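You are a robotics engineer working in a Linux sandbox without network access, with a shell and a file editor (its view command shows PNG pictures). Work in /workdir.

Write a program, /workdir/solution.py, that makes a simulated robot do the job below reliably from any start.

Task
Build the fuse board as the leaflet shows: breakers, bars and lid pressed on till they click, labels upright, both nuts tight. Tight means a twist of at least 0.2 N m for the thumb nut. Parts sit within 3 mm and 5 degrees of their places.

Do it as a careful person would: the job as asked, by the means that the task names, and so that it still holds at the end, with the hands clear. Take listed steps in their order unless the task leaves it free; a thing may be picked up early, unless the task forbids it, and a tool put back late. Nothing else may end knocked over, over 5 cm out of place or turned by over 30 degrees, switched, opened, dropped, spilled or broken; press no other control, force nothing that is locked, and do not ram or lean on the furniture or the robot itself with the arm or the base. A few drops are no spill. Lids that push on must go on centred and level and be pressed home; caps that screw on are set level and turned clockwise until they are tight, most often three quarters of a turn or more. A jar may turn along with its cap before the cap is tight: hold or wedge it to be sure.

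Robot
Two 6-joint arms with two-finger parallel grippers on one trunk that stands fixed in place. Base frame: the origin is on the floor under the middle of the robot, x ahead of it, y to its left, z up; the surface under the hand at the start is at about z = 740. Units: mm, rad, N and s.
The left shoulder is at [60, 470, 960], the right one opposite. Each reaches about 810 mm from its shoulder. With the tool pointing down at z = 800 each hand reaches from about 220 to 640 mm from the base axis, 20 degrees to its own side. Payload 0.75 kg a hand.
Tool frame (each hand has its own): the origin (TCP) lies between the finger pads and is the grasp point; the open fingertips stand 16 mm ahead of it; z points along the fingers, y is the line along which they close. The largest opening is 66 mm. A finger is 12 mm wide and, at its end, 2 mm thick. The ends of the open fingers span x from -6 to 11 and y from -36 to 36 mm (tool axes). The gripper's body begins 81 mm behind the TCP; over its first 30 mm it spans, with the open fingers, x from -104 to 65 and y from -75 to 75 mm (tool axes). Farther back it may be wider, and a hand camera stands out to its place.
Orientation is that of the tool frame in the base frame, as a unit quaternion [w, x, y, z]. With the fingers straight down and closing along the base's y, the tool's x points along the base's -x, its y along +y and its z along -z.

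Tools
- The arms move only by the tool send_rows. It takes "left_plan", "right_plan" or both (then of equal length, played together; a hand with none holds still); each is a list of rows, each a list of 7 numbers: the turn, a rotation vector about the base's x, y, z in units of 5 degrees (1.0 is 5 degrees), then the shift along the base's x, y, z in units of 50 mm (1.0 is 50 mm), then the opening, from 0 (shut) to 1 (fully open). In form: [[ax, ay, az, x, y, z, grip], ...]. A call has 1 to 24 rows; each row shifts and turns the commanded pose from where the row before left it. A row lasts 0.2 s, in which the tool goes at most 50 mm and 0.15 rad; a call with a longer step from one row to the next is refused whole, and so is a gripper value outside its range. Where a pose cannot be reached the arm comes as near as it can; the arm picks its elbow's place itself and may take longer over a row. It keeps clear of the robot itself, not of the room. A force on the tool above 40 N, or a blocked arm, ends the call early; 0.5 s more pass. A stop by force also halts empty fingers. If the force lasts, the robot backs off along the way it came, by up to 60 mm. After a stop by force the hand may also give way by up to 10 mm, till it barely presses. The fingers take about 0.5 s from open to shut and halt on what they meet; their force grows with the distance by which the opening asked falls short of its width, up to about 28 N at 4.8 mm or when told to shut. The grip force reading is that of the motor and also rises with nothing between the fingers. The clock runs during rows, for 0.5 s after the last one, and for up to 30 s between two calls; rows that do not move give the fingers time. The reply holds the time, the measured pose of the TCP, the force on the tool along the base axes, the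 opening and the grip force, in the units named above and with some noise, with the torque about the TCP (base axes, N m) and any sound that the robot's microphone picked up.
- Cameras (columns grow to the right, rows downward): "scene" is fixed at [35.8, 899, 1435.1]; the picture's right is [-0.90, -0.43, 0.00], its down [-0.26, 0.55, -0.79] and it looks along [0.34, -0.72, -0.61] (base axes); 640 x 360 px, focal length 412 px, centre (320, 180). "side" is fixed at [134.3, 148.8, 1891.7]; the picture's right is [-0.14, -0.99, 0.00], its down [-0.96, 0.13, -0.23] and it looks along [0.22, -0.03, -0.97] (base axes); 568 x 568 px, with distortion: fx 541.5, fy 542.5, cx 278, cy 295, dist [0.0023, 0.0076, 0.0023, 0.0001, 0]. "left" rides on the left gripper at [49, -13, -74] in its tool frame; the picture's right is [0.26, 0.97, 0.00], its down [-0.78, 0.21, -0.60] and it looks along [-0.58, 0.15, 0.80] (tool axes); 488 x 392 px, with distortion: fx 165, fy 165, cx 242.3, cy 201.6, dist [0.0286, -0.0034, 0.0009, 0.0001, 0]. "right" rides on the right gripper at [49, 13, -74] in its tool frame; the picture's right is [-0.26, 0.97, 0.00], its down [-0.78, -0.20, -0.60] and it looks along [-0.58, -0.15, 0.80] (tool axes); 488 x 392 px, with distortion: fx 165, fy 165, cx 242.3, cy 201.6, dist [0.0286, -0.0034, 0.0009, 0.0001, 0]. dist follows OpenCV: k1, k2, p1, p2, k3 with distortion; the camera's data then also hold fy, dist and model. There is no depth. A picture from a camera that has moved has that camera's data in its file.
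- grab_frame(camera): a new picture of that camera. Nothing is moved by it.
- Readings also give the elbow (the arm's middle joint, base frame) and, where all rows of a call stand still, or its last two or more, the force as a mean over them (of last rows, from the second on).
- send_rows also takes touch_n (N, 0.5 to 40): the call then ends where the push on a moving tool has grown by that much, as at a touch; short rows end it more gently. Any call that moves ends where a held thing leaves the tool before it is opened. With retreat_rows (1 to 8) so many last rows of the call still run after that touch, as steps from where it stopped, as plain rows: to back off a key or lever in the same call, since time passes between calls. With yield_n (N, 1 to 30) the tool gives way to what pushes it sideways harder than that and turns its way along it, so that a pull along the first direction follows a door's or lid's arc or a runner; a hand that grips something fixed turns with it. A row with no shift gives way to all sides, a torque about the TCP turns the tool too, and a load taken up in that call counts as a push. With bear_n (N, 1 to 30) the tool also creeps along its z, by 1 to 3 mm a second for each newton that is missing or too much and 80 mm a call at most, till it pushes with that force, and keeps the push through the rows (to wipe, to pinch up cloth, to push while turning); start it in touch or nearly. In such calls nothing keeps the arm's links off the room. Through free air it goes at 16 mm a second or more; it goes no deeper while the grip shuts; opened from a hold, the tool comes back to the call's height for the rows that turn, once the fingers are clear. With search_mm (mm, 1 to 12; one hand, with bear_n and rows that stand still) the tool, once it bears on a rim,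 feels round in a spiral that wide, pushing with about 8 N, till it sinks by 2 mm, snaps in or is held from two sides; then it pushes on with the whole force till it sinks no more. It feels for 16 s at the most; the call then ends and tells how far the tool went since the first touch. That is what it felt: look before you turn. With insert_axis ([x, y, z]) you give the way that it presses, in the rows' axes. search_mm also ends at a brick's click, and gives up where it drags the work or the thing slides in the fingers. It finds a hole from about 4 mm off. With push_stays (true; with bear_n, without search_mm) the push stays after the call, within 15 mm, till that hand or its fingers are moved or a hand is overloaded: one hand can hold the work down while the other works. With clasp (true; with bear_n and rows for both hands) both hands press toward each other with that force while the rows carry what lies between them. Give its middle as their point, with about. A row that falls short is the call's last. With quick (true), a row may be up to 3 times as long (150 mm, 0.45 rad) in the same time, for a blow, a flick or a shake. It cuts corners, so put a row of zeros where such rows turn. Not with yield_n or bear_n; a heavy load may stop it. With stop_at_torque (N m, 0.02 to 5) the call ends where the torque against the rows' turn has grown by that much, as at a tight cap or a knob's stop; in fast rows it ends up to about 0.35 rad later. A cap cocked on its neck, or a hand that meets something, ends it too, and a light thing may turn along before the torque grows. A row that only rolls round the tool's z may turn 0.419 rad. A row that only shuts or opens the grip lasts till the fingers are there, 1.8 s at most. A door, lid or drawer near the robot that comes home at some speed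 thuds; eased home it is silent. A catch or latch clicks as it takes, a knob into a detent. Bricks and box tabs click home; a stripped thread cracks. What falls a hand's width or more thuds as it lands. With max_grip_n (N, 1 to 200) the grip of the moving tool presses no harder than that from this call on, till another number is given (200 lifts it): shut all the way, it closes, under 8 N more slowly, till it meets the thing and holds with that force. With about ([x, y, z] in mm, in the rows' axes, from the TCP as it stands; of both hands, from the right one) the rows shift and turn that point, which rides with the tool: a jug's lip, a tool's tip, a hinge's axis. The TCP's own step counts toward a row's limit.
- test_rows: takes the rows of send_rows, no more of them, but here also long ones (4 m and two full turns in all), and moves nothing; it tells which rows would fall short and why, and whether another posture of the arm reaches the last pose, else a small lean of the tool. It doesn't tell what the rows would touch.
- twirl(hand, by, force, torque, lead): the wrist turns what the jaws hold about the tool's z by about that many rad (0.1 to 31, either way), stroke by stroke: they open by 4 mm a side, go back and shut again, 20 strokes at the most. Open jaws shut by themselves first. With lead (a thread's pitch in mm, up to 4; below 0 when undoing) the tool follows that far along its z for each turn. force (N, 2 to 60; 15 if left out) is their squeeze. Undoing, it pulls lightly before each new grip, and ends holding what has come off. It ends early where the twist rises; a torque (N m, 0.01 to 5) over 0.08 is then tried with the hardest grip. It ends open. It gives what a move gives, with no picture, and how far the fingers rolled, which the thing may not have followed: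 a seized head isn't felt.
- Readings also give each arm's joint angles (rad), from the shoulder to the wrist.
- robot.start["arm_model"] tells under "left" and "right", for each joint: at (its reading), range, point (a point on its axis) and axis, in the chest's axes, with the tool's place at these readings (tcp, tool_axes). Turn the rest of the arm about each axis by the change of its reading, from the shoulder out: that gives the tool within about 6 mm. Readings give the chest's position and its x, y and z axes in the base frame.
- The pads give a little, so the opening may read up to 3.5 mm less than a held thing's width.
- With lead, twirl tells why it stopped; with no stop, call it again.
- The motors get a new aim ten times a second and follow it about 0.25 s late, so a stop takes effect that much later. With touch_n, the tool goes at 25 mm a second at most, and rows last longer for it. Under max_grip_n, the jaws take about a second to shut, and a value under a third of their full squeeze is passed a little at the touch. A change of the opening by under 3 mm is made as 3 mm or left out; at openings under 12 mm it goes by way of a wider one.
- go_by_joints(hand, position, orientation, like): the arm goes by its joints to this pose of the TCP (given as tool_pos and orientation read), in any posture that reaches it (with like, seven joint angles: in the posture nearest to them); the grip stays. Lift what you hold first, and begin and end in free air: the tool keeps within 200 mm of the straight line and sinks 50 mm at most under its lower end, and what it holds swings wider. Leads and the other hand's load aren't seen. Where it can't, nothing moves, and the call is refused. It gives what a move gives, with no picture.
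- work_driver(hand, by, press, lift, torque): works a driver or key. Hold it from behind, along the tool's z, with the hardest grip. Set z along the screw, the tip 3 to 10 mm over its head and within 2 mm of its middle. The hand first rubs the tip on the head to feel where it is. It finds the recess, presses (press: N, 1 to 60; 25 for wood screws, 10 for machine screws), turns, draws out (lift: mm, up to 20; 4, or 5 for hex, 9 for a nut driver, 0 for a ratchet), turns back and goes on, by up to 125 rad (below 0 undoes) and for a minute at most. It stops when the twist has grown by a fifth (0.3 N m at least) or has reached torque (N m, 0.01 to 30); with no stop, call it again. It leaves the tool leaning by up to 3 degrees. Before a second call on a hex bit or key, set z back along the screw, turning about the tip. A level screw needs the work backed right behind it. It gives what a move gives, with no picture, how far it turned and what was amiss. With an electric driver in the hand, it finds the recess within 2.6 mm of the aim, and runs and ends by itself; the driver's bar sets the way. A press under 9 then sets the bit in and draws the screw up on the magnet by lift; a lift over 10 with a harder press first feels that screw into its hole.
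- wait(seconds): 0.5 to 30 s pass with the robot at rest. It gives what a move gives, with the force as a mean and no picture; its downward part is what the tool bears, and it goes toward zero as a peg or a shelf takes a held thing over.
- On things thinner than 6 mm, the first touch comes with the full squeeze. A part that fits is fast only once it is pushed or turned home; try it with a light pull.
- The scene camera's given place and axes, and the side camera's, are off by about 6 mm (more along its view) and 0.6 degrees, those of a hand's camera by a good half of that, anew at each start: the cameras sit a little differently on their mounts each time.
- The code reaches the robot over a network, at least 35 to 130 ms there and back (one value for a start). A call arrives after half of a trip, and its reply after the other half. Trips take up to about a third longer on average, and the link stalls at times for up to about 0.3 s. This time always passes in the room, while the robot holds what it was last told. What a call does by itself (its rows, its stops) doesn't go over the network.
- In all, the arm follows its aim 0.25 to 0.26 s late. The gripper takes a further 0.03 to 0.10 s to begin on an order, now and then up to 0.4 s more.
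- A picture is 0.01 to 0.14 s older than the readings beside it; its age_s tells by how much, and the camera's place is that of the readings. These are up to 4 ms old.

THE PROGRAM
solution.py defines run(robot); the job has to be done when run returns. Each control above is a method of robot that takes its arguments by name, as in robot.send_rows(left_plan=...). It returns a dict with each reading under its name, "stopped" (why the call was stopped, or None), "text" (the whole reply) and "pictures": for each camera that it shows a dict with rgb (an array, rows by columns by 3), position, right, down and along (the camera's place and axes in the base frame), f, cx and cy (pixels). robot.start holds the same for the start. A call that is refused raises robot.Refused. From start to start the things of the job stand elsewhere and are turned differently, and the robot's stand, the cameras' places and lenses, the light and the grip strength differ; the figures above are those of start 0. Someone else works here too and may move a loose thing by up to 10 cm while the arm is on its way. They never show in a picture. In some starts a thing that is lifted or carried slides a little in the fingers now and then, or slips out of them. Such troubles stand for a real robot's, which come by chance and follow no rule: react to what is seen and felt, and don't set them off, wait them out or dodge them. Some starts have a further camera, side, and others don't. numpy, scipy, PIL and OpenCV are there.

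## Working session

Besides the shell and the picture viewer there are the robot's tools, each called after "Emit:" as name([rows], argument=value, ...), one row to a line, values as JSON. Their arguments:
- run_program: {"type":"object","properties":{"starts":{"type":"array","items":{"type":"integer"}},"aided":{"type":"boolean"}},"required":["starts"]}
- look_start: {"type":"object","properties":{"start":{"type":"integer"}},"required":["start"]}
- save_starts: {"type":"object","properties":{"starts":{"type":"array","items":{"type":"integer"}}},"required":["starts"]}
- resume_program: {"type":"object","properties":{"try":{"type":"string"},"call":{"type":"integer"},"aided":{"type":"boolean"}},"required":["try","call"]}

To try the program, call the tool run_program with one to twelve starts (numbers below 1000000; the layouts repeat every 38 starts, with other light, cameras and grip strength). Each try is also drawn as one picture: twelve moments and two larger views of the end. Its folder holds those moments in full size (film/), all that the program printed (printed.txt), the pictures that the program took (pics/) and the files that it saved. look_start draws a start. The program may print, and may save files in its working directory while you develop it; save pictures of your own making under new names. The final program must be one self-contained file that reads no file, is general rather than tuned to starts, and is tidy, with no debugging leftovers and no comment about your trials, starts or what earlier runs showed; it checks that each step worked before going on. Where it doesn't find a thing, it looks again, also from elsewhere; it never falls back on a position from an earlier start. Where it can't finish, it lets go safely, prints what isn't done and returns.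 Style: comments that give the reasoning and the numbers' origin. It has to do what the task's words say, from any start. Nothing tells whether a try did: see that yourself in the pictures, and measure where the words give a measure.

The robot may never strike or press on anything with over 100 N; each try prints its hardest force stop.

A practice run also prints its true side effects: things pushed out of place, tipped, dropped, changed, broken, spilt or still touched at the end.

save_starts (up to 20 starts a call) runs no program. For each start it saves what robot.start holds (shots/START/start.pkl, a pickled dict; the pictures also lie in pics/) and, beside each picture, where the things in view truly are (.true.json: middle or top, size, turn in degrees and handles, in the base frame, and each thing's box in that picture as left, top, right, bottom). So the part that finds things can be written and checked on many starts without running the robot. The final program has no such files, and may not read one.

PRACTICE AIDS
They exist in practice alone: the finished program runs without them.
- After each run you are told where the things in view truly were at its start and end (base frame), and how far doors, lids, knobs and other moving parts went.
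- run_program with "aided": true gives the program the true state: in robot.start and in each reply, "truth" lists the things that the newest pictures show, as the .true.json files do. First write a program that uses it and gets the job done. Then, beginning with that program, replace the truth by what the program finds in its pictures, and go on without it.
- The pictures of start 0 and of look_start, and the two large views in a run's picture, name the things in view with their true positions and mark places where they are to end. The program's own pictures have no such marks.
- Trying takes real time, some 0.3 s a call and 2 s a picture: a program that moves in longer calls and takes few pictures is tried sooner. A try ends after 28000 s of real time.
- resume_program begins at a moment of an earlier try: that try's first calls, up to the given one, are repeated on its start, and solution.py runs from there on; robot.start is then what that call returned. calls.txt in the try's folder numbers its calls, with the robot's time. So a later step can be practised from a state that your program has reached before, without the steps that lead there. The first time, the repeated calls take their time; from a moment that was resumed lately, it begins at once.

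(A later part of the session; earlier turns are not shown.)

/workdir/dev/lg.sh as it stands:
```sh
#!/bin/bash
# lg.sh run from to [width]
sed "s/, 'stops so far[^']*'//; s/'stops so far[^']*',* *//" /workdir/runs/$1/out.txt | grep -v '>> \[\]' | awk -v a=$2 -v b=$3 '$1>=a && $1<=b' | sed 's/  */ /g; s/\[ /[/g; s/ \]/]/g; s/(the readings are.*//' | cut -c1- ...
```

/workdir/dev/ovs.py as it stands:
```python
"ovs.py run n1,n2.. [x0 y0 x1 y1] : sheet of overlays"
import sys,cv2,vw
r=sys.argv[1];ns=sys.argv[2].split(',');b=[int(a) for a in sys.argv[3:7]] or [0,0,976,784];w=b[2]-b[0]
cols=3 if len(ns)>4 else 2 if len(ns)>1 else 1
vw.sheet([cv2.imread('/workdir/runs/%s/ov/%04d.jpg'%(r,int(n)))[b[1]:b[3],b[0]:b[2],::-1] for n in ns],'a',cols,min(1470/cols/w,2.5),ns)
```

```bash
cd /workdir; grep -n "==" runs/013_start3/out.txt | cut -c1-80; dev/lg.sh 013_start3 690 880 170 | grep -v "line err"
```

```text
3:  20 == grommet t 31 wall 102 wait 42 pics 8
23:  38 == grommet t 81 wall 169 wait 105 pics 12
48:  61 == grommet t 114 wall 231 wait 163 pics 17
79:  91 == neutral t 167 wall 303 wait 230 pics 23
184: 130 == earth t 275 wall 443 wait 333 pics 33
254: 195 == main t 436 wall 660 wait 507 pics 51
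288: 230 == trip t 503 wall 744 wait 585 pics 57
314: 254 == orange t 536 wall 793 wait 632 pics 61
349: 292 == blue t 610 wall 877 wait 708 pics 67
385: 332 == blue t 690 wall 970 wait 793 pics 73
419: 369 == green t 762 wall 1065 wait 882 pics 79
444: 392 == green t 798 wall 1114 wait 928 pics 83
508: 456 == blank t 896 wall 1267 wait 1071 pics 97
539: 485 == comb t 941 wall 1339 wait 1141 pics 102
578: 515 == sleeve t 994 wall 1405 wait 1201 pics 109
606: 549 == sleeve t 1068 wall 1490 wait 1272 pics 115
630: 571 == cover t 1111 wall 1537 wait 1316 pics 120
657: 596 == nut t 1152 wall 1594 wait 1370 pics 126
768: 728 == nut t 1465 wall 2125 wait 1882 pics 146
956:    t=time.time();r=f(**kw);s.wait_s+=time.time()-t;s.n+=1;s.t=r.get('t',s.t
 690 look l fixed 0.68 hand [0.1 0.1 -0.] nut 77/104 moved [-0.2 0.1 0.1][0. -0. 0.] 
 695 twist True 240 deg lean 8 err [-1.8 -0.5 -0.5] M [-1.2 -2.2 0.2] 25.0
 702 twist True 240 deg lean 8 err [-3.1 -0.5 -1.7] M [-1.2 -1.6 0.] 25.0
 709 twist True 240 deg lean 8 err [-2. -0.5 -1.5] M [-0.7 -1. 0.3] 25.0
 714 look l fixed 0.68 hand [0.2 -0.1 0.2] nut 79/102 moved [0.2 0.1 -0.3][0.1 -0. -0.1] 
 717 >> ['stopped in row 7 (left hand): the torque grew by the amount asked; the commanded pose is now the measured one']
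 717 twist False 240 deg lean 8 err [8.6 0. 0.7] M [0.9 3.9 -1.9] 24.4
 723 look l fixed 0.67 hand [-0.3 0.4 0.] nut 74/102 moved [0.4 -0.2 -0.2][0. -0.1 -0.] 
 726 >> ['stopped in row 3 (left hand): the torque grew by the amount asked; the commanded pose is now the measured one']
 726 twist False 240 deg lean 8 err [6.3 3.2 1.6] M [1.2 3.5 -2.6] 24.6
 728 == nut t 1465 wall 2125 wait 1882 pics 146
 728 pick nut right cost 9 at [-159.4 -249.4 9.1] tilt 1 w 25 pad [0. 0. 10.5] lean 22 > 22 to [-0. -120.8 69.3] True
 733 look r fixed 0.61 hand [1.1 0.3 -0.1] nut 86/101 moved [-0.1 0.1 0.][0. 0. 0.5] 
 736 holds 24.8 32.8
 739 look r fixed 0.65 hand [-0.2 0.7 -0.4] nut 39/84 moved [-0.5 0.5 0.6][0. 0.1 -0.] part [-0.2 0.5 33.7][-0.4 -0. -0.3]
 739 hold [0. 0.1 -1.][0. -0.1 0.1] refused [2.3 0.5 -3.8][-0.4 4.2 2.]
 741 look r fixed 0.66 hand [-0.1 -0. 0.3] nut 37/84 moved [0.1 -0. 1.1][0.1 -0.4 0.] part [0.4 -0.1 20.5][-0.6 -0.3 -0.7]
 741 hold [0.4 0.1 -0.6][-0. 0.3 0.] refused [1.8 0.3 -2.2][-0.1 4.1 0.7]
 744 press 5 F [9.4, 12.7, 13.5] z 87.4 part [1. 0.9 8.4][-0.9 -1.4 -0.8]
 747 inserted False
 748 look r fixed 0.68 hand [-0.5 -0.1 -0.1] nut 34/98 moved [1.6 -1.4 3.6][0.9 0.8 0.1] 
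 748 take nut False [1.8 -121.8 82.6] 18/88 gain 224/309 [0. 0. 0.][0. 0. 0.]
 748 take nut False [-0.4 -121.2 70.3] 11/101 gain 323/296 [0. 0. 0.][0. 0. 0.]
 748 take nut False [-0.2 -122. 87.4] 12/69 gain 435/306 [0. 0. 0.][0. 0. 0.]
 748 take nut False [-3.8 -124.9 86.4] 5/46 gain 369/239 [0. 0. 0.][0. 0. 0.]
 748 take nut False [-0.6 -123. 81.1] 9/85 gain 294/353 [0. 0. 0.][0. 0. 0.]
 748 take nut False [0.7 -121.9 87.3] 9/73 gain 429/304 [0. 0. 0.][0. 0. 0.]
 748 take nut False [-0.4 -121.9 87.3] 7/26 gain 379/288 [0. 0. 0.][0. 0. 0.]
 748 take nut False [-1.7 -121.8 80.8] 12/74 gain 302/361 [0. 0. 0.][0. 0. 0.]
 748 take nut False [0.8 -122.2 88.] 6/69 gain 393/331 [0. 0. 0.][0. 0. 0.]
 748 take nut False [-1.1 -121.7 86.5] 8/70 gain 379/291 [0. 0. 0.][0. 0. 0.]
 748 take nut False [-1.8 -121.3 80.7] 9/75 gain 316/360 [0. 0. 0.][0. 0. 0.]
 748 !! nut: the nut is not to be seen at its seat
 748 recover
 748 seek
 751 look r fixed 0.59 hand [-1.2 -0. 0.4] 
 753 look r fixed 0.73 hand [1. -0.5 -0.2] 
 753 take nut False [-0.9 -121.3 81.] 52/122 gain 1017/677 [0. 0. 0.][0. 0. 0.]
 753 take nut False [-1.7 -123.4 86.3] 29/124 gain 963/605 [0. 0. 0.][0. 0. 0.]
 753 take nut False [-1.3 -120.5 81.4] 48/124 gain 966/683 [0. 0. 0.][0. 0. 0.]
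 753 take nut False [-1.6 -124.8 85.4] 18/121 gain 896/577 [0. 0. 0.][0. 0. 0.]
 753 take nut False [-2.5 -122. 86.1] 17/76 gain 973/542 [0. 0. 0.][0. 0. 0.]
 753 take nut False [-0.1 -121. 81.3] 51/122 gain 1034/663 [0. 0. 0.][0. 0. 0.]
 753 take nut False [-1.5 -123.2 86.5] 29/123 gain 957/605 [0. 0. 0.][0. 0. 0.]
 753 take nut True [-0.3 -120.8 78.1] 100/138 gain 958/657 [-0.2 1. -3.][1.5 -21.1 6.7]
 753 pick nut left cost 11 at [-0.3 -120.8 78.1] tilt 4 w 25 pad [0. 0. 10.5] lean 35 > 37 to [-0.3 -121.1 69.3] True
 757 look l fixed 0.74 hand [-0.4 -0. 1.2] nut 14/92 moved [-0.8 0. 0.1][-0.2 -0. 1.5] 
 757 take nut False [-1.1 -120.7 78.2] 11/94 gain 119/308 [0. 0. 0.][0. 0. 0.]
 757 take nut False [-2.2 -122.5 86.7] 4/25 gain 289/269 [0. 0. 0.][0. 0. 0.]
 757 take nut False [-0.5 -120.7 87.7] 12/76 gain 283/320 [0. 0. 0.][0. 0. 0.]
 757 !! nut: the nut is not where it was
 757 recover
 757 seek
 760 look l fixed 0.63 hand [0.7 0.6 -0.2] 
 763 look l fixed 0.75 hand [-0.1 -0.1 0.1] 
 763 take nut False [-3. -121.4 85.8] 28/130 gain 1016/660 [0. 0. 0.][0. 0. 0.]
 763 take nut False [5.9 -122.9 71.3] 40/138 gain 989/690 [0. 0. 0.][0. 0. 0.]
 763 take nut False [-0.4 -122.8 85.6] 19/133 gain 1010/679 [0. 0. 0.][0. 0. 0.]
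 763 take nut False [6.3 -122. 71.3] 37/138 gain 977/693 [0. 0. 0.][0. 0. 0.]
 763 take nut False [-0.2 -119.2 86.2] 9/135 gain 911/687 [0. 0. 0.][0. 0. 0.]
 763 take nut True [0.4 -122.5 77.8] 79/141 gain 1082/690 [2.9 -0.7 -3.3][17.3 -1.5 3.8]
 763 pick nut right cost 10 at [0.4 -122.5 77.8] tilt 17 w 25 pad [0. 0. 10.5] lean 21 > 30 to [-0.2 -121.2 69.3] True
 767 look r fixed 0.70 hand [-0.2 1. 0.2] nut 77/101 moved [0.1 1.7 5.6][1.9 -1.1 0.2] 
 771 holds 26.2 32.9
 773 look r fixed 0.54 hand [-0.1 -0.8 0.6] nut 19/81 moved [0.3 0.3 0.2][-0.1 0.4 0.1] part [0.2 1.7 34.2][-0.2 -0.1 0.3]
 773 hold [0.8 0.5 0.9][0.3 -0.1 0.1] refused [3.4 1.3 0.7][1.3 16.6 -1.5]
 775 look r fixed 0.66 hand [0.1 0.1 -0.2] nut 21/78 moved [0.4 -0.2 1.][0. 0.4 -0.1] part [1.8 3.7 33.3][1.4 -0.3 -0.2]
 775 hold [0.4 0.3 -1.1][0.3 -0.1 0.2] refused [2. 1.1 -4.][1.6 -0.7 -1.1]
 780 look r fixed 0.66 hand [1.4 -0.6 2.4] nut 51/77 moved [1.4 -0.9 -0.5][-0.3 -0.1 0.1] part [1.8 1.1 26.6][0.6 -0.9 -0.]
 780 hold [-1.8 -0. 2.3][0.2 -0.3 0.2] 
 785 look r fixed 0.65 hand [2. -1.3 3.6] nut 46/76 moved [2.1 -1.6 4.1][0.4 -0.2 -0.] part [2.9 -0.8 25.4][0.6 -1.1 -0.]
 785 hold [-0. 0.1 -0.6][0.2 0.4 0.2] 
 790 look r fixed 0.66 hand [0.4 -0.2 1.3] nut 53/76 moved [0.4 -0.3 1.6][-0.2 0.2 0.2] part [1.4 -0.1 25.8][0.6 -0.7 0.3]
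 790 hold [0.1 0. -0.3][0.3 -0.1 0.1] 
 795 look r fixed 0.64 hand [-0.2 1.2 -0.2] nut 46/76 moved [-0.2 1.2 -0.3][0. 0.2 0.3] part [3.6 1. 23.8][0.5 -0.5 0.3]
 795 hold [0. 0. 0.][0.3 0.2 0.1] 
 800 look r fixed 0.64 hand [1.4 -0.6 2.7] nut 31/76 moved [1.5 -0.8 3.3][-0.6 -0.1 -0.3] part [-0.5 -1.2 27.4][-0.1 -0.6 -0.2]
 800 hold [0.1 0. -0.6][0.1 -0.8 0.2] refused [-1.1 -0.7 3.3][-0.1 -14.6 -3.1]
 805 look r fixed 0.64 hand [-0.2 0.3 0.7] nut 37/76 moved [-0.1 0.4 0.][0. 0.2 -0.3] part [1. 2.3 26.8][0.8 -0.3 -0.2]
 805 hold [-0.2 0.1 0.6][0.1 0.1 0.5] refused [4. 0.9 -5.4][-0.5 -1.1 2.1]
 810 look r fixed 0.64 hand [-0.2 0.1 -0.2] nut 37/76 moved [0.1 0.1 -0.9][-0.1 0.2 -0.] part [2.7 3.4 25.9][0.8 -0.7 -0.1]
 810 hold [-0.3 0.2 0.6][0.1 0. 0.2] refused [3.6 0.9 -5.4][0.7 -4.3 0.3]
 815 look r fixed 0.65 hand [0.2 0.3 -0.5] nut 34/76 moved [-0. 0.4 0.][0.5 0.2 0.] part [-0. 1.3 25.9][1.2 -0.5 0.2]
 815 hold [0.3 -0.1 -0.5][0.2 0.5 0.1] refused [2. -0.8 -3.6][-0.4 -4.9 -2.7]
 820 look r fixed 0.64 hand [-0.3 0.2 0.1] nut 41/76 moved [-0.3 0.3 0.4][0.5 0.2 0.] part [1. 1.9 26.3][0.9 -0.4 0.]
 820 hold [0.2 -0. -0.2][0.1 0.4 0.1] refused [-1.2 -1.1 3.2][-0.7 -15.4 -1.6]
 825 look r fixed 0.64 hand [0.3 -0. -0.4] nut 33/76 moved [0.2 -0. -0.4][0.4 0.2 -0.3] part [-0.2 0.2 26.][2.8 -1.9 -0.]
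 825 hold [-0.1 -0.1 0.][0.1 0.3 0.2] refused [2.2 -0.5 -3.1][0.5 2.5 -2.9]
 830 look r fixed 0.63 hand [-0. -0. -0.1] nut 44/76 moved [-0.2 -0.2 1.1][0.1 -0.1 -0.1] part [-1. 1. 27.1][2.2 -1.8 0.1]
 830 hold [0.4 -0. -1.1][-0.1 0.1 0.1] refused [-1.5 -1. 3.3][-0.2 -17.9 -3.]
 835 look r fixed 0.63 hand [-0.1 0.3 -0.1] nut 47/76 moved [-0.1 0.4 -0.1][0.6 0.1 0.] part [0.3 2. 26.4][1.4 -0.6 0.4]
 835 hold [0. 0. 0.1][0.1 0.5 -0.1] 
 840 look r fixed 0.61 hand [-0.1 0.5 -0.4] nut 48/76 moved [-0.2 0.4 -0.1][-0. -0. -0.2] part [-0.5 2.4 26.4][1. -0.9 -0.1]
 840 hold [0.1 -0. -0.2][-0.1 0. 0.2] 
 843 !! nut: the nut does not go into its seat
 843 recover
 846 put
 849 look r fixed 0.65 hand [-4.1 -1.2 -5.6] nut 28/76 moved [-3.9 -1.2 -5.4][-0.3 0.6 -1.] 
 849 hold [-3.6 -1.4 5.3][0.2 -22. -0.7] WIDE
 853 pick nut right cost 11 at [-206.6 -336.4 8.2] tilt 0 w 25 pad [0. 0. 10.5] lean 15 > 15 to [-5.5 -121.9 69.3] True
 855 look r fixed 0.65 hand [0.7 0.2 -0.6] nut 78/97 moved [0.9 -1.6 0.2][-0.4 0.1 -1.9] 
 859 holds 25.0 33.0
 862 look r fixed 0.39 hand [-1.2 0.4 -0.7] nut 50/78 moved [-1.3 0.3 -0.7][0.4 -0.6 -0.] part [-2.4 -5.8 21.9][-0.9 0.6 0.1]
 862 hold [0.1 -0. 0.][0.2 -0.9 -0.1] 
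 864 look r fixed 0.33 hand [-0.9 0.1 -0.9] nut 60/79 moved [-0.9 -0.1 -0.7][-0.2 -0.2 0.1] part [-3.6 0.2 15.9][-1.6 1. 0.5]
 864 hold [0.1 -0. -0.2][0.3 -0.1 -0.1] 
 864 !! nut: the nut has turned in the fingers
 864 recover
 865 put
 868 look r fixed 0.50 hand [2. -0.4 1.3] nut 59/78 moved [2.4 -0.5 1.6][0.1 -0.1 -0.] 
 868 hold [0.3 0.1 -0.3][-0.1 -0.3 0.1] 
 872 pick nut right cost 11 at [-133.3 -282.4 8.2] tilt 0 w 25 pad [0. 0. 10.5] lean 23 > 22 to [-6.1 -122. 69.3] True
 874 look r fixed 0.54 hand [-2. -0.3 -2.] nut 71/95 moved [-0.5 -1.4 0.4][0.2 0.3 0.4] 
 878 holds 24.4 33.4
 880 look r fixed 0.36 hand [0.5 -0. 3.3] nut 41/78 moved [0.5 0.5 2.5][0.3 0. -0.1] part [-0. -3.3 27.5][-0.5 0.8 0.2]
 880 hold [-0.2 0. 0.9][-0.1 -0.1 -0.] refused [-4. -0.7 6.6][1. -4.8 1.7]
 880 !! ^^^^^^^^^^^^^^^^^^^^^^^^^^^^^^^^^^^^^^^^^^^^^^^^^^^^^^
 880 !! end t 1740 wall 2700 wait 2433 pics 178
```

```bash
cd /workdir; dev/lg.sh 013_start3 596 690 150 | grep -v "line err" | head -50; ./py dev/ovs.py 013_start3 741,748,753,767
```

```text
 596 look l fixed 0.69 hand [0.3 0.5 0.4] cover 147/181 moved [0.1 0. 0.6][-0.1 -0.2 0.] 
 596 lies_in True [-0.4 1.1 0.9][0. -0. -0.2]
 596 == nut t 1152 wall 1594 wait 1370 pics 126
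 596 pick nut left cost 9 at [-241.2 -42.4 2.5] tilt 10 w 25 pad [0. 0. 10.5] lean 8 > 15 to [0.2 123.1 69.2] True
 598 look l fixed 0.49 hand [-0. 0.2 0.1] nut 46/98 moved [-0. -0.3 0.][-0. -0. 0.2] 
 598 take nut False [-241.2 -42.7 2.5] 40/104 gain 724/327 [0. 0. 0.][0. 0. 0.]
 598 take nut False [-241.7 -43. 6.8] 11/84 gain 722/373 [0. 0. 0.][0. 0. 0.]
 598 take nut False [-241.9 -41.3 6.8] 8/85 gain 696/363 [0. 0. 0.][0. 0. 0.]
 598 take nut False [-242.8 -41.8 7.9] 16/107 gain 645/363 [0. 0. 0.][0. 0. 0.]
 598 take nut False [-241.7 -41.7 9.6] 2/105 gain 577/379 [0. 0. 0.][0. 0. 0.]
 598 take nut False [-241.3 -43.1 6.8] 9/84 gain 725/373 [0. 0. 0.][0. 0. 0.]
 598 take nut False [-241.2 -41.3 8.1] 15/73 gain 619/314 [0. 0. 0.][0. 0. 0.]
 598 take nut False [-243.9 -44.1 6.2] 13/107 gain 615/348 [0. 0. 0.][0. 0. 0.]
 598 take nut False [-241.3 -42. 8.6] 3/109 gain 570/380 [0. 0. 0.][0. 0. 0.]
 598 take nut False [-241.7 -41.6 6.] 9/78 gain 702/339 [0. 0. 0.][0. 0. 0.]
 598 take nut True [-241.8 -42.5 2.8] 35/84 gain 666/377 [0. 0.7 -4.][5.5 -1.3 5.4]
 598 !! nut: the nut is not where it was
 598 recover
 598 pick nut left cost 13 at [-241.8 -42.5 2.8] tilt 61 w 25 pad [0. 0. 10.5] lean 15 > 68 to [0.2 123.2 69.2] True
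 600 look l fixed 0.56 hand [-0.4 0.1 0.1] nut 29/85 moved [0.2 2.1 -0.8][2.3 0.5 5.8] 
 600 take nut False [-241.6 -40.4 2.] 27/85 gain 657/374 [0. 0. 0.][0. 0. 0.]
 600 take nut False [-242.7 -43.7 7.5] 18/102 gain 745/371 [0. 0. 0.][0. 0. 0.]
 600 take nut False [-241.9 -43.7 6.5] 8/89 gain 731/366 [0. 0. 0.][0. 0. 0.]
 600 take nut False [-242.9 -43.1 7.2] 14/102 gain 718/372 [0. 0. 0.][0. 0. 0.]
 600 take nut False [-242.2 -43.8 7.8] 12/82 gain 702/362 [0. 0. 0.][0. 0. 0.]
 600 take nut False [-242.6 -44.2 7.3] 26/106 gain 751/362 [0. 0. 0.][0. 0. 0.]
 600 take nut False [-241.6 -42.5 6.4] 6/84 gain 732/365 [0. 0. 0.][0. 0. 0.]
 600 take nut False [-242.7 -44.5 6.4] 5/73 gain 708/341 [0. 0. 0.][0. 0. 0.]
 600 take nut False [-241.5 -41.8 4.] 1/25 gain 731/368 [0. 0. 0.][0. 0. 0.]
 600 take nut False [-241.7 -42.2 6.8] 12/68 gain 685/329 [0. 0. 0.][0. 0. 0.]
 600 take nut False [-242.8 -43.3 7.8] 9/106 gain 708/377 [0. 0. 0.][0. 0. 0.]
 600 take nut False [-243. -43.7 7.] 12/83 gain 705/373 [0. 0. 0.][0. 0. 0.]
 600 take nut False [-241.7 -44.9 5.7] 6/105 gain 645/378 [0. 0. 0.][0. 0. 0.]
 600 !! nut: the nut is not where it was
 600 recover
 600 seek
 602 look l fixed 0.68 hand [1. 0.6 0.2] 
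 604 look l fixed 0.76 hand [-0.1 -0.9 0.4] 
 604 take nut True [-21.2 50. 89.7] 12/15 gain 203/192 [-1. 0.3 0.2][1. -0.6 -0.3]
 604 pick nut left cost 10 at [-21.2 50. 89.7] tilt 37 w 25 pad [0. 0. 5.5] lean 7 > 30 to [0.6 123.2 69.3] True
 607 look l fixed 0.64 hand [0.3 0.4 -1.7] nut 12/100 moved [-2.5 -1. 1.1][2.6 0.1 5.7] 
 607 take nut False [-4.5 31.5 92.5] 3/29 gain 191/298 [0. 0. 0.][0. 0. 0.]
 607 !! nut: the nut is not where it was
 607 recover
 607 seek
 610 look l fixed 0.62 hand [-0.6 -0.2 0.4] 
 613 look l fixed 0.65 hand [0.6 -0.1 0.4] 
 613 take nut True [-237.9 -40.3 5.2] 19/25 gain 214/152 [0.8 0.6 -1.][-0. 3.2 2.6]
 613 pick nut left cost 9 at [-237.9 -40.3 5.2] tilt 11 w 25 pad [0. 0. 10.5] lean 4 > 7 to [0.4 123.1 69.3] True
 616 look l fixed 0.60 hand [-0.9 -0.1 -0.1] nut 45/107 moved [-4.5 -1.9 -0.][-1.4 -0.8 5.2] 
```

View /workdir/v/a.png

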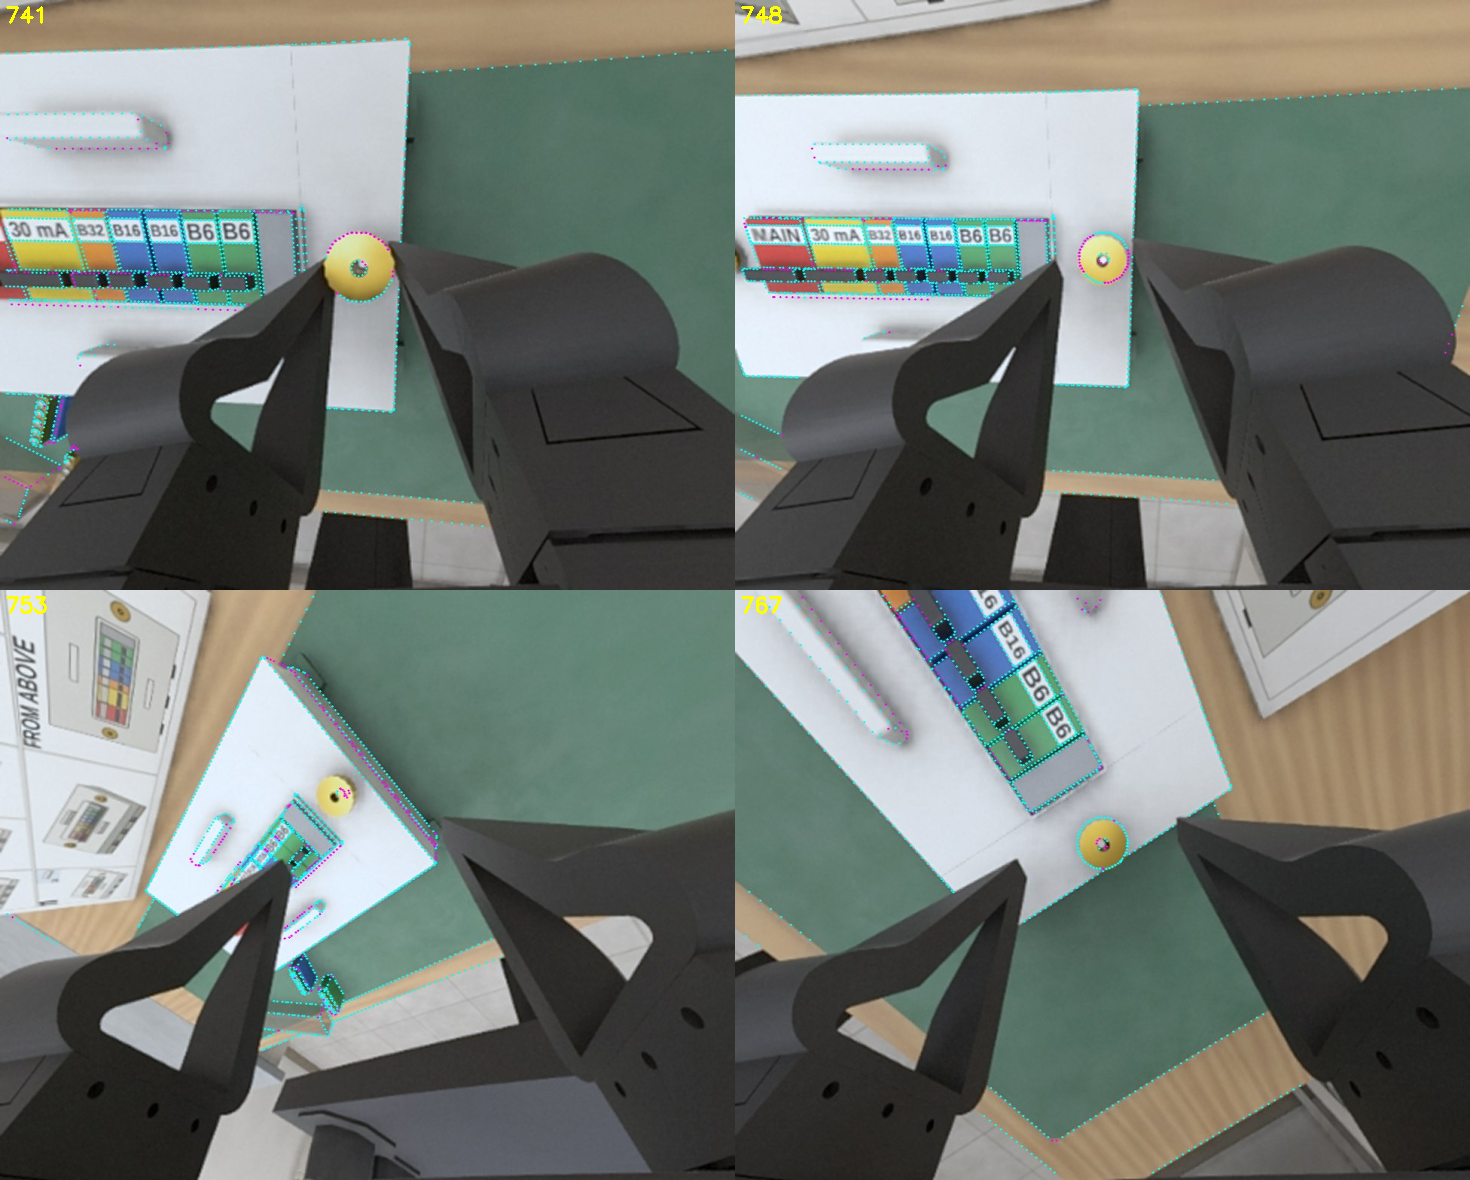

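```bash
cd /workdir; cat src/30_sight.py; cat dev/zoom.py; cat dev/ov.py
```

```text
# ---------------------------------------------------------------- pictures

class Frame:
    """A pose that is fixed to a parent's, or to the housing's if it has none."""

    def __init__(self, local=None, parent=None):
        self.local, self.parent = local, parent

    @property
    def T(self):
        return self.local if self.parent is None else self.parent.T @ self.local

    @property
    def mean(self):
        """All that a correction changes."""
        return self.local

    @mean.setter
    def mean(self, value):
        self.local = value

    def correct(self, step):
        self.local = nudged(self.local, step)

    def twists(self):
        """How each number of a correction moves this frame: the shift at the origin and the turn, by columns."""
        axes = np.eye(3) if self.parent is None else self.parent.T[:3, :3]
        return np.block([[axes, np.cross(self.T[:3, 3], axes.T).T], [np.zeros((3, 3)), axes]])


class Thing(Frame):
    """A frame with a shape. It is plain if that shape is exact, so that edges which pass behind it are of use."""

    def __init__(self, kind, local=None, parent=None, plain=True):
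        super().__init__(local, parent)
        self.kind, self.shape, self.plain = kind, SHAPES[kind], plain

    @property
    def middle(self):
        return place(self.T, self.shape.middle)


def camera_pose(picture):
    """Where a picture's camera is said to be in the base frame, with x to the right, y down and z along."""
    axes = np.array([picture['right'], picture['down'], picture['along']], float).T
    return pose(Rotation.from_matrix(axes).as_matrix(), picture['position'])


class View:
    """One picture, with the frame of its camera and the things that only this picture shows: the fingers."""

    def __init__(self, picture, camera, gain, riders=()):
        self.raw = np.asarray(picture['rgb'], np.uint8)
        self.height, self.width = self.raw.shape[:2]
        self.camera, self.riders = camera, list(riders)
        self.f = np.array([picture['f'], picture.get('fy', picture['f'])], float)
        self.centre = np.array([picture['cx'], picture['cy']], float)
        self.dist = np.array(picture.get('dist', np.zeros(5)), float)
        self.balance(gain)

    @property
    def T(self):
        return self.camera.T

    def balance(self, gain):
        self.gain = np.asarray(gain, np.float32)
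        self.image = cv2.GaussianBlur(self.raw * self.gain, (0, 0), 0.6)

    def freeze(self):
        """Pins the camera and its riders where they are now, so that the picture stays of use later."""
        self.camera = Frame(self.T)
        self.riders = [Thing(rider.kind, rider.T, plain=False) for rider in self.riders]

    def pixels(self, points):
        """Pixels of points in the camera's frame; those far out of view stay out of it."""
        xy = points[..., :2] / np.maximum(points[..., 2:], 1e-3)
        x, y = xy[..., 0], xy[..., 1]
        k1, k2, p1, p2, k3 = self.dist.tolist()
        xx, yy = np.minimum(x * x, 4.5), np.minimum(y * y, 4.5)
        r2 = np.minimum(xx + yy, 4.5)
        radial = 1 + r2 * (k1 + r2 * (k2 + r2 * k3))
        skew = 2 * np.clip(x * y, -2.25, 2.25)
        (fx, fy), (cx, cy) = self.f.tolist(), self.centre.tolist()
        return np.stack([(x * radial + p1 * skew + p2 * (r2 + 2 * xx)) * fx + cx,
                         (y * radial + p2 * skew + p1 * (r2 + 2 * yy)) * fy + cy], -1)

    def project(self, points):
        return self.pixels(place(inv(self.T), points))

    def slopes(self, pixels):
        """The rays through pixels, as x / z and y / z."""
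        K = np.array([[self.f[0], 0, self.centre[0]], [0, self.f[1], self.centre[1]], [0, 0, 1]])
        return cv2.undistortPoints(np.asarray(pixels, float).reshape(-1, 1, 2), K, self.dist)[:, 0]

    def shows(self, pixels, margin=3):
        u, v = pixels[..., 0], pixels[..., 1]
        return (u >= margin) & (v >= margin) & (u <= self.width - 1 - margin) & (v <= self.height - 1 - margin)

    def read(self, pixels, image=None):
        """Interpolated values at an array (rows, columns, 2) of pixels."""
        return cv2.remap(self.image if image is None else image, pixels.astype(np.float32), None,
                         cv2.INTER_LINEAR, borderMode=cv2.BORDER_REPLICATE)

    def cast_of(self, things):
        """(thing, pose in the camera's frame) for the riders and for those things whose place is known."""
        back = inv(self.T)
        return [(thing, back @ thing.T) for thing in [*things, *self.riders] if thing.local is not None]

    def render(self, things, stride):
        """Pixels of a grid, and the depth, colour and shaded tone that the things should have there."""
        grid = np.stack(np.meshgrid(np.arange(0, self.width, stride), np.arange(0, self.height, stride)), -1)
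        depth, _, colour, normal = trace(self.cast_of(things), self.slopes(grid))
        shape = grid.shape[:2]
        return grid, depth.reshape(shape), colour.reshape(shape), self.tones(colour, normal).reshape(*shape, 3)

    def tones(self, colour, normal):
        """Light comes from above: an upright face has about 0.55 of the brightness of a level one."""
        return RGB[colour] * (0.55 + 0.45 * np.clip(normal @ self.T[2, :3], -0.3, 1))[..., None]


def trace(cast, slopes):
    """Depth, index in the cast (-1 for none), colour and normal of what each ray meets first."""
    slopes = slopes.astype(np.float32)
    rays = np.c_[slopes, np.ones(len(slopes), np.float32)]
    depth = np.full(len(rays), np.inf, np.float32)
    who, colour = np.full(len(rays), -1), np.zeros(len(rays), int)
    normal = np.zeros((len(rays), 3), np.float32)
    for index, (thing, T) in enumerate(cast):
        shape = thing.shape
        corners = place(T, shape.boxes)
        flat = corners[..., :2] / np.maximum(corners[..., 2:], 0.1)
        low, high = flat.min(1), flat.max(1)
        ahead = corners[..., 2] > 0.1
        # A piece that reaches behind the camera may show anywhere, one wholly behind it nowhere.
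        low[~ahead.all(1)], high[~ahead.all(1)] = -9, 9
        low[~ahead.any(1)], high[~ahead.any(1)] = 9, -9
        near = np.flatnonzero(((slopes > low.min(0)) & (slopes < high.max(0))).all(1))
        x, y = slopes[near, :1], slopes[near, 1:]
        ray, piece = np.nonzero((x > low[:, 0]) & (x < high[:, 0]) & (y > low[:, 1]) & (y < high[:, 1]))
        ray = near[ray]
        normals = shape.planes[..., :3] @ T[:3, :3].T.astype(np.float32)
        offsets = normals @ T[:3, 3].astype(np.float32) - shape.planes[..., 3]
        for group, faces in ((shape.count[piece] <= 6, 6), (shape.count[piece] > 6, MOST_FACES)):
            r, p = ray[group], piece[group]
            if not len(r):
                continue
            rate = np.einsum('kfi,ki->kf', normals[p, :faces], rays[r])
            reach = offsets[p, :faces] / np.where(np.abs(rate) < 1e-9, 1e-9, rate)
            entry = np.where(rate < 0, reach, -np.inf)
            face, enter = entry.argmax(1), entry.max(1)
            hits = np.flatnonzero((enter < np.where(rate >= 0, reach, np.inf).min(1)) & (enter > 0)
                                  & (enter < depth[r]))
            hits = hits[np.argsort(-enter[hits])]       # the nearest hit is written last
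            r, p = r[hits], p[hits]
            depth[r], who[r], colour[r], normal[r] = enter[hits], index, shape.colour[p], normals[p, face[hits]]
    return depth, who, colour, normal


class Edges:
    """The points on the edges of the sought things that a view should show, and the step in colour at each."""

    def __init__(self, view, things, sought):
        self.view = view
        cast = view.cast_of(things)
        self.cast, self.poses = zip(*cast)
        found = [(np.zeros(0, int), np.zeros(0, int), np.zeros((0, 3)), np.zeros((0, 3)), np.zeros(0))]
        for index, (thing, T) in enumerate(cast):
            if thing not in sought:
                continue
            shape = thing.shape
            points, eye = place(T, shape.points), inv(T)[:3, 3] - shape.points
            front1, front2 = dot(shape.n1, eye) > 0, dot(shape.n2, eye) > 0
            along = shape.along @ T[:3, :3].T
            run = (along[:, :2] - points[:, :2] * along[:, 2:] / np.maximum(points[:, 2:], 1))
            span = norm(run, axis=1) * shape.lengths * view.f[0] / np.maximum(points[:, 2], 1)
            # Points closer than 2.5 px tell the same, so they are thinned, evenly by the golden ratio.
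            spaced = np.arange(len(span)) * 0.618034 % 1 < span / 2.5
            keep = np.flatnonzero(np.where(shape.smooth, front1 != front2, front1 | front2 | shape.hollow)
                                  & spaced & (points[:, 2] > 8) & view.shows(view.pixels(points)))
            found.append((np.full(len(keep), index), keep, points[keep], along[keep], span[keep]))
        who, sample, points, along, span = (np.concatenate(column) for column in zip(*found))
        slopes = points[:, :2] / points[:, 2:]
        across = unit(along[:, :2] - slopes * along[:, 2:])[:, ::-1] * (-1, 1)
        aside = across * 1.0 / view.f[0]
        depth, met, colour, normal = (a.reshape(3, len(who), *a.shape[1:]) for a in
                                      trace(cast, np.vstack([slopes, slopes - aside, slopes + aside])))
        tones = view.tones(colour[1:], normal[1:])
        step = tones[1] - tones[0]
        plain = np.array([t.plain for t in self.cast] + [True])[met[1:]]
        hidden = np.minimum(depth[1], depth[2]) < points[:, 2] * 0.85
        crease = (dot(normal[1], normal[2]) < 0.8) | (np.abs(np.minimum(depth[1], 9e3) - depth[2]) > 6)
        # What lies behind all known things may have any colour, but is at least brighter than a black one.
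        sure = (norm(step, axis=1) > 28) & ((met[1:] >= 0).all(0) | (colour[1:] == COLOUR['black']).any(0))
        sure &= (colour[1:] != COLOUR['mirror']).all(0)
        keep = ((depth[0] > points[:, 2] - 0.6) & ((met[1] == who) | (met[2] == who)) & (sure | crease)
                & (plain | (met[1:] == who)).all(0) & ~hidden)
        self.who, self.sample = who[keep], sample[keep]
        self.expected = np.where(sure[:, None], unit(step), 0)[keep]
        self.sure = sure[keep]
        same = colour[1] == colour[2]
        self.trust = (np.where(same, np.where(sure, 0.5, 0.2), 1.0) * np.where(sure | same, 1, 0.4))[keep]
        self.local, self.heading = np.zeros((2, len(self.who), 3))
        for index in np.unique(self.who):
            mine, shape = self.who == index, self.cast[index].shape
            self.local[mine], self.heading[mine] = shape.points[self.sample[mine]], shape.along[self.sample[mine]]

    def now(self):
        """The points and their edges' directions in the camera's frame, at the present poses."""
        back = inv(self.view.T)
        self.poses = [T if thing.local is None else back @ thing.T for thing, T in zip(self.cast, self.poses)]
        T = np.array(self.poses)[self.who]
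        return (np.einsum('kij,kj->ki', T[:, :3, :3], self.local) + T[:, :3, 3],
                np.einsum('kij,kj->ki', T[:, :3, :3], self.heading))

    def aim(self):
        """Where the points should show, and the directions along and across their edges there."""
        points, along = self.now()
        start = self.view.pixels(points)
        tangent = unit(self.view.pixels(points + along * 0.2) - start)
        self.across = tangent[:, ::-1] * (-1, 1)
        return points, start, tangent

    def match(self, spread):
        """Looks across each edge, about spread px far, for the strongest near step of the right colour."""
        view = self.view
        _, start, tangent = self.aim()
        self.target, self.weight = start, np.zeros(len(start))
        if not len(start):
            return
        spread = np.broadcast_to(spread, len(start))[:, None]
        reach = np.ceil(1.3 * spread.max())
        offsets = np.arange(-reach - 1, reach + 1.1, 0.5)
        line = start[:, None] + offsets[:, None] * self.across[:, None]
        profile = sum(view.read(line + tangent[:, None] * k) for k in (-1.2, 0, 1.2)) / 3
        change = profile[:, 2:] - profile[:, :-2]
        size = np.sqrt(dot(change, change))
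        towards = dot(change, self.expected[:, None])
        strength = np.where(self.sure[:, None], towards * np.clip(towards / (size + 1e-6), 0, 1) ** 2, size)
        # Steps count relative to the brightness, so that a dark edge can stand beside a bright one.
        level = np.sqrt(profile[:, 1:-1] @ np.full(3, 1 / 3) + 20) / 11
        middle, offsets = strength[:, 1:-1], offsets[2:-2]
        peak = ((middle >= strength[:, :-2]) & (middle > strength[:, 2:]) & view.shows(line[:, 2:-2], 1)
                & (np.abs(offsets) <= 1.4 * spread))
        merit = np.sqrt(np.clip(middle / level[:, 1:-1], 0, 30)) * np.exp(-0.5 * (offsets / spread) ** 2)
        best = np.where(peak, merit, 0).argmax(1)
        k = np.arange(len(best))
        left, top, right = strength[k, best], strength[k, best + 1], strength[k, best + 2]
        shift = offsets[best] + 0.25 * np.clip((left - right) / np.minimum(left - 2 * top + right, -1e-6), -1, 1)
        self.target = start + shift[:, None] * self.across
        # Grain makes steps of up to about 3 grey levels a pixel; from 10 on an edge is beyond doubt.
        self.weight = self.trust * peak[k, best] * np.clip((top / level[k, best + 1] - 3) / 7, 0, 1)

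    def errors(self):
        """Each point's distance in px from its match, and how a twist of its thing changes that."""
        points, T = self.now()[0], self.view.T
        pull = self.across * self.view.f
        pull = np.c_[pull, -dot(pull, points[:, :2]) / points[:, 2]] / points[:, 2:] @ T[:3, :3].T
        return (dot(self.view.pixels(points) - self.target, self.across),
                np.c_[pull, np.cross(place(T, points), pull)])

    def agreement(self, thing):
        """How much edge of a thing should show, and how much of it is found within about a pixel."""
        if not len(self.who) or thing not in self.cast or thing.local is None:
            return np.zeros(2)
        mine = self.who == self.cast.index(thing)
        return np.array([self.trust[mine].sum(),
                         self.weight[mine] @ np.exp(-0.5 * (self.errors()[0][mine] / 0.8) ** 2)])

    def contrast(self, moves, blur):
        """For each move of all points in the camera's frame: how well their steps show in the blurred picture."""
        view, points = self.view, self.aim()[0]
        some = np.flatnonzero(self.sure)
        some = some[::len(some) // 260 + 1]
        soft = cv2.GaussianBlur(view.image, (0, 0), blur)
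        pixels, aside = view.pixels(place(moves, points[some]).astype(np.float32)), self.across[some] * blur
        change = view.read(pixels + aside, soft) - view.read(pixels - aside, soft)
        towards = dot(change, self.expected[some])
        clear = np.tanh(towards / 50) * (towards ** 2 / (dot(change, change) + 1))
        return (clear * view.shows(pixels)) @ self.trust[some] / max(self.trust[some].sum(), 1e-6)


"zoom.py run:n:cx:cy:half[:raw] ... (coordinates in raw pixels)"
import sys,cv2,pickle,vw,numpy as np
ims=[];C={}
for a in sys.argv[1:]:
    r,n,x,y,h,*raw=a.split(':');n,x,y,h=map(int,(n,x,y,h))
    if raw:
        if r not in C: C[r]={e[0]:e[4].get('pic') for e in pickle.load(open(f'/workdir/runs/{r}/log.pkl','rb'))}
        im=cv2.resize(cv2.imdecode(C[r][n]['rgb'],1),None,fx=2,fy=2,interpolation=cv2.INTER_CUBIC)
    else: im=cv2.imread('/workdir/runs/%s/ov/%04d.jpg'%(r,n))[...,::-1]
    im=np.pad(im,((600,600),(600,600),(0,0)))[600+2*y-int(1.6*h):600+2*y+int(1.6*h),600+2*x-2*h:600+2*x+2*h]
    ims.append(cv2.resize(np.ascontiguousarray(im),(480,384),interpolation=cv2.INTER_AREA if h>120 else cv2.INTER_CUBIC))
vw.sheet(ims,'a',3,1,[a.split(':')[1] for a in sys.argv[1:]])
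import cv2,numpy as np
def overlay(view,edges=None,scale=2,gamma=.75,text=None,crop=None):
    im=(np.clip(view.raw*view.gain/255,0,1)**gamma*255).astype(np.uint8)
    x0,y0=0,0
    if crop is not None:
        x0,y0,x1,y1=[int(c) for c in crop];im=cv2.copyMakeBorder(im,400,400,400,400,cv2.BORDER_CONSTANT)[y0+400:y1+400,x0+400:x1+400]
    im=cv2.resize(im,None,fx=scale,fy=scale,interpolation=cv2.INTER_CUBIC)
    for e in ([] if edges is None else edges if isinstance(edges,list) else [edges]):
        if not len(e.who): continue
        px=e.aim()[1]
        ok=(e.weight*np.exp(-.5*(e.errors()[0]/.8)**2)>.3*e.trust) if hasattr(e,'weight') else np.ones(len(px),bool)
        for p,o in zip(px,ok):
            c=(int(round(((p[0]-x0+.5)*scale-.5)*16)),int(round(((p[1]-y0+.5)*scale-.5)*16)))
            cv2.circle(im,c,14,(0,255,255) if o else (255,0,255),-1,cv2.LINE_AA,4)
    if text: cv2.putText(im,text,(4,im.shape[0]-8),0,.55,(255,255,0),2)
    return im
```

```bash
cd /workdir; cat /tmp/c7.py | head -40; ./py dev/zoom.py 013_start3:741:240:180:40 013_start3:741:240:180:40:r 013_start3:748:245:175:40 013_start3:748:245:175:40:r 013_start3:598:245:175:60 013_start3:598:245:175:60:r 013_start3:690:245:175:60 013_start3:690:245:175:60:r 013_start3:757:245:175:60
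```

```text
import sys,pickle,re;sys.path.insert(0,'/workdir/dev')
from h import *
import vw,ov
def case(run,st,n,k,kind):
    L={e[0]:e for e in pickle.load(open(f'/workdir/runs/{run}/log.pkl','rb'))};J=pickle.load(open(f'/workdir/runs/{run}/st/{st}.pkl','rb'));S=J.scene;hd=S.hands[k]
    r=L[n-1][3];hd.tool.q=hd.tool.solve(read_pose(r,k));hd.opening=r[k+'_opening'];pic=dict(L[n][4]['pic']);pic['rgb']=cv2.imdecode(pic['rgb'],1)
    for p in S.parts: p.shape=SHAPES[p.kind]
    for _ in range(2): S.belief.loosen(hd.tool,np.repeat([0,.003],6));e=S.see(hd,pic)
    p=[p for p in S.parts if p.kind==kind][0];T0=p.T;a=e.agreement(p);cam=e.view.T[:3,3]-p.middle;t='%s %d cam %s %d/%d'%(run,n,cam,a[1],a[0])
    if p.seat: t+=' seat '+d6(off(p,p.seat.T))
    S.belief.loosen(p,spreads(2,5));e=S.belief.fit([e.view],S.things,[p],4,5)[0];a=e.agreement(p);print(t,'free %d/%d'%(a[1],a[0]),d6(off(p,T0)))
    c=e.view.project(p.middle).astype(int)*3;im=ov.overlay(e.view,e,3);x0=np.clip(c[0]-180,0,im.shape[1]-360);y0=np.clip(c[1]-150,0,im.shape[0]-300)
    return im[y0:y0+300,x0:x0+360]
ims=[case('012_start0',181,n,k,kind) for n,k,kind in((184,'right','earth'),(203,'left','neutral'),(205,'left','neutral'))]
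ns=[int(l[:4]) for l in open('/workdir/runs/012_start19/out.txt') if ' look l' in l and int(l[:4])>107];print(ns)
ims+=[case('012_start19',107,n,'left','neutral') for n in ns[-5:]]
vw.sheet(ims,'a',4,1,list('abcdefgh'))
```

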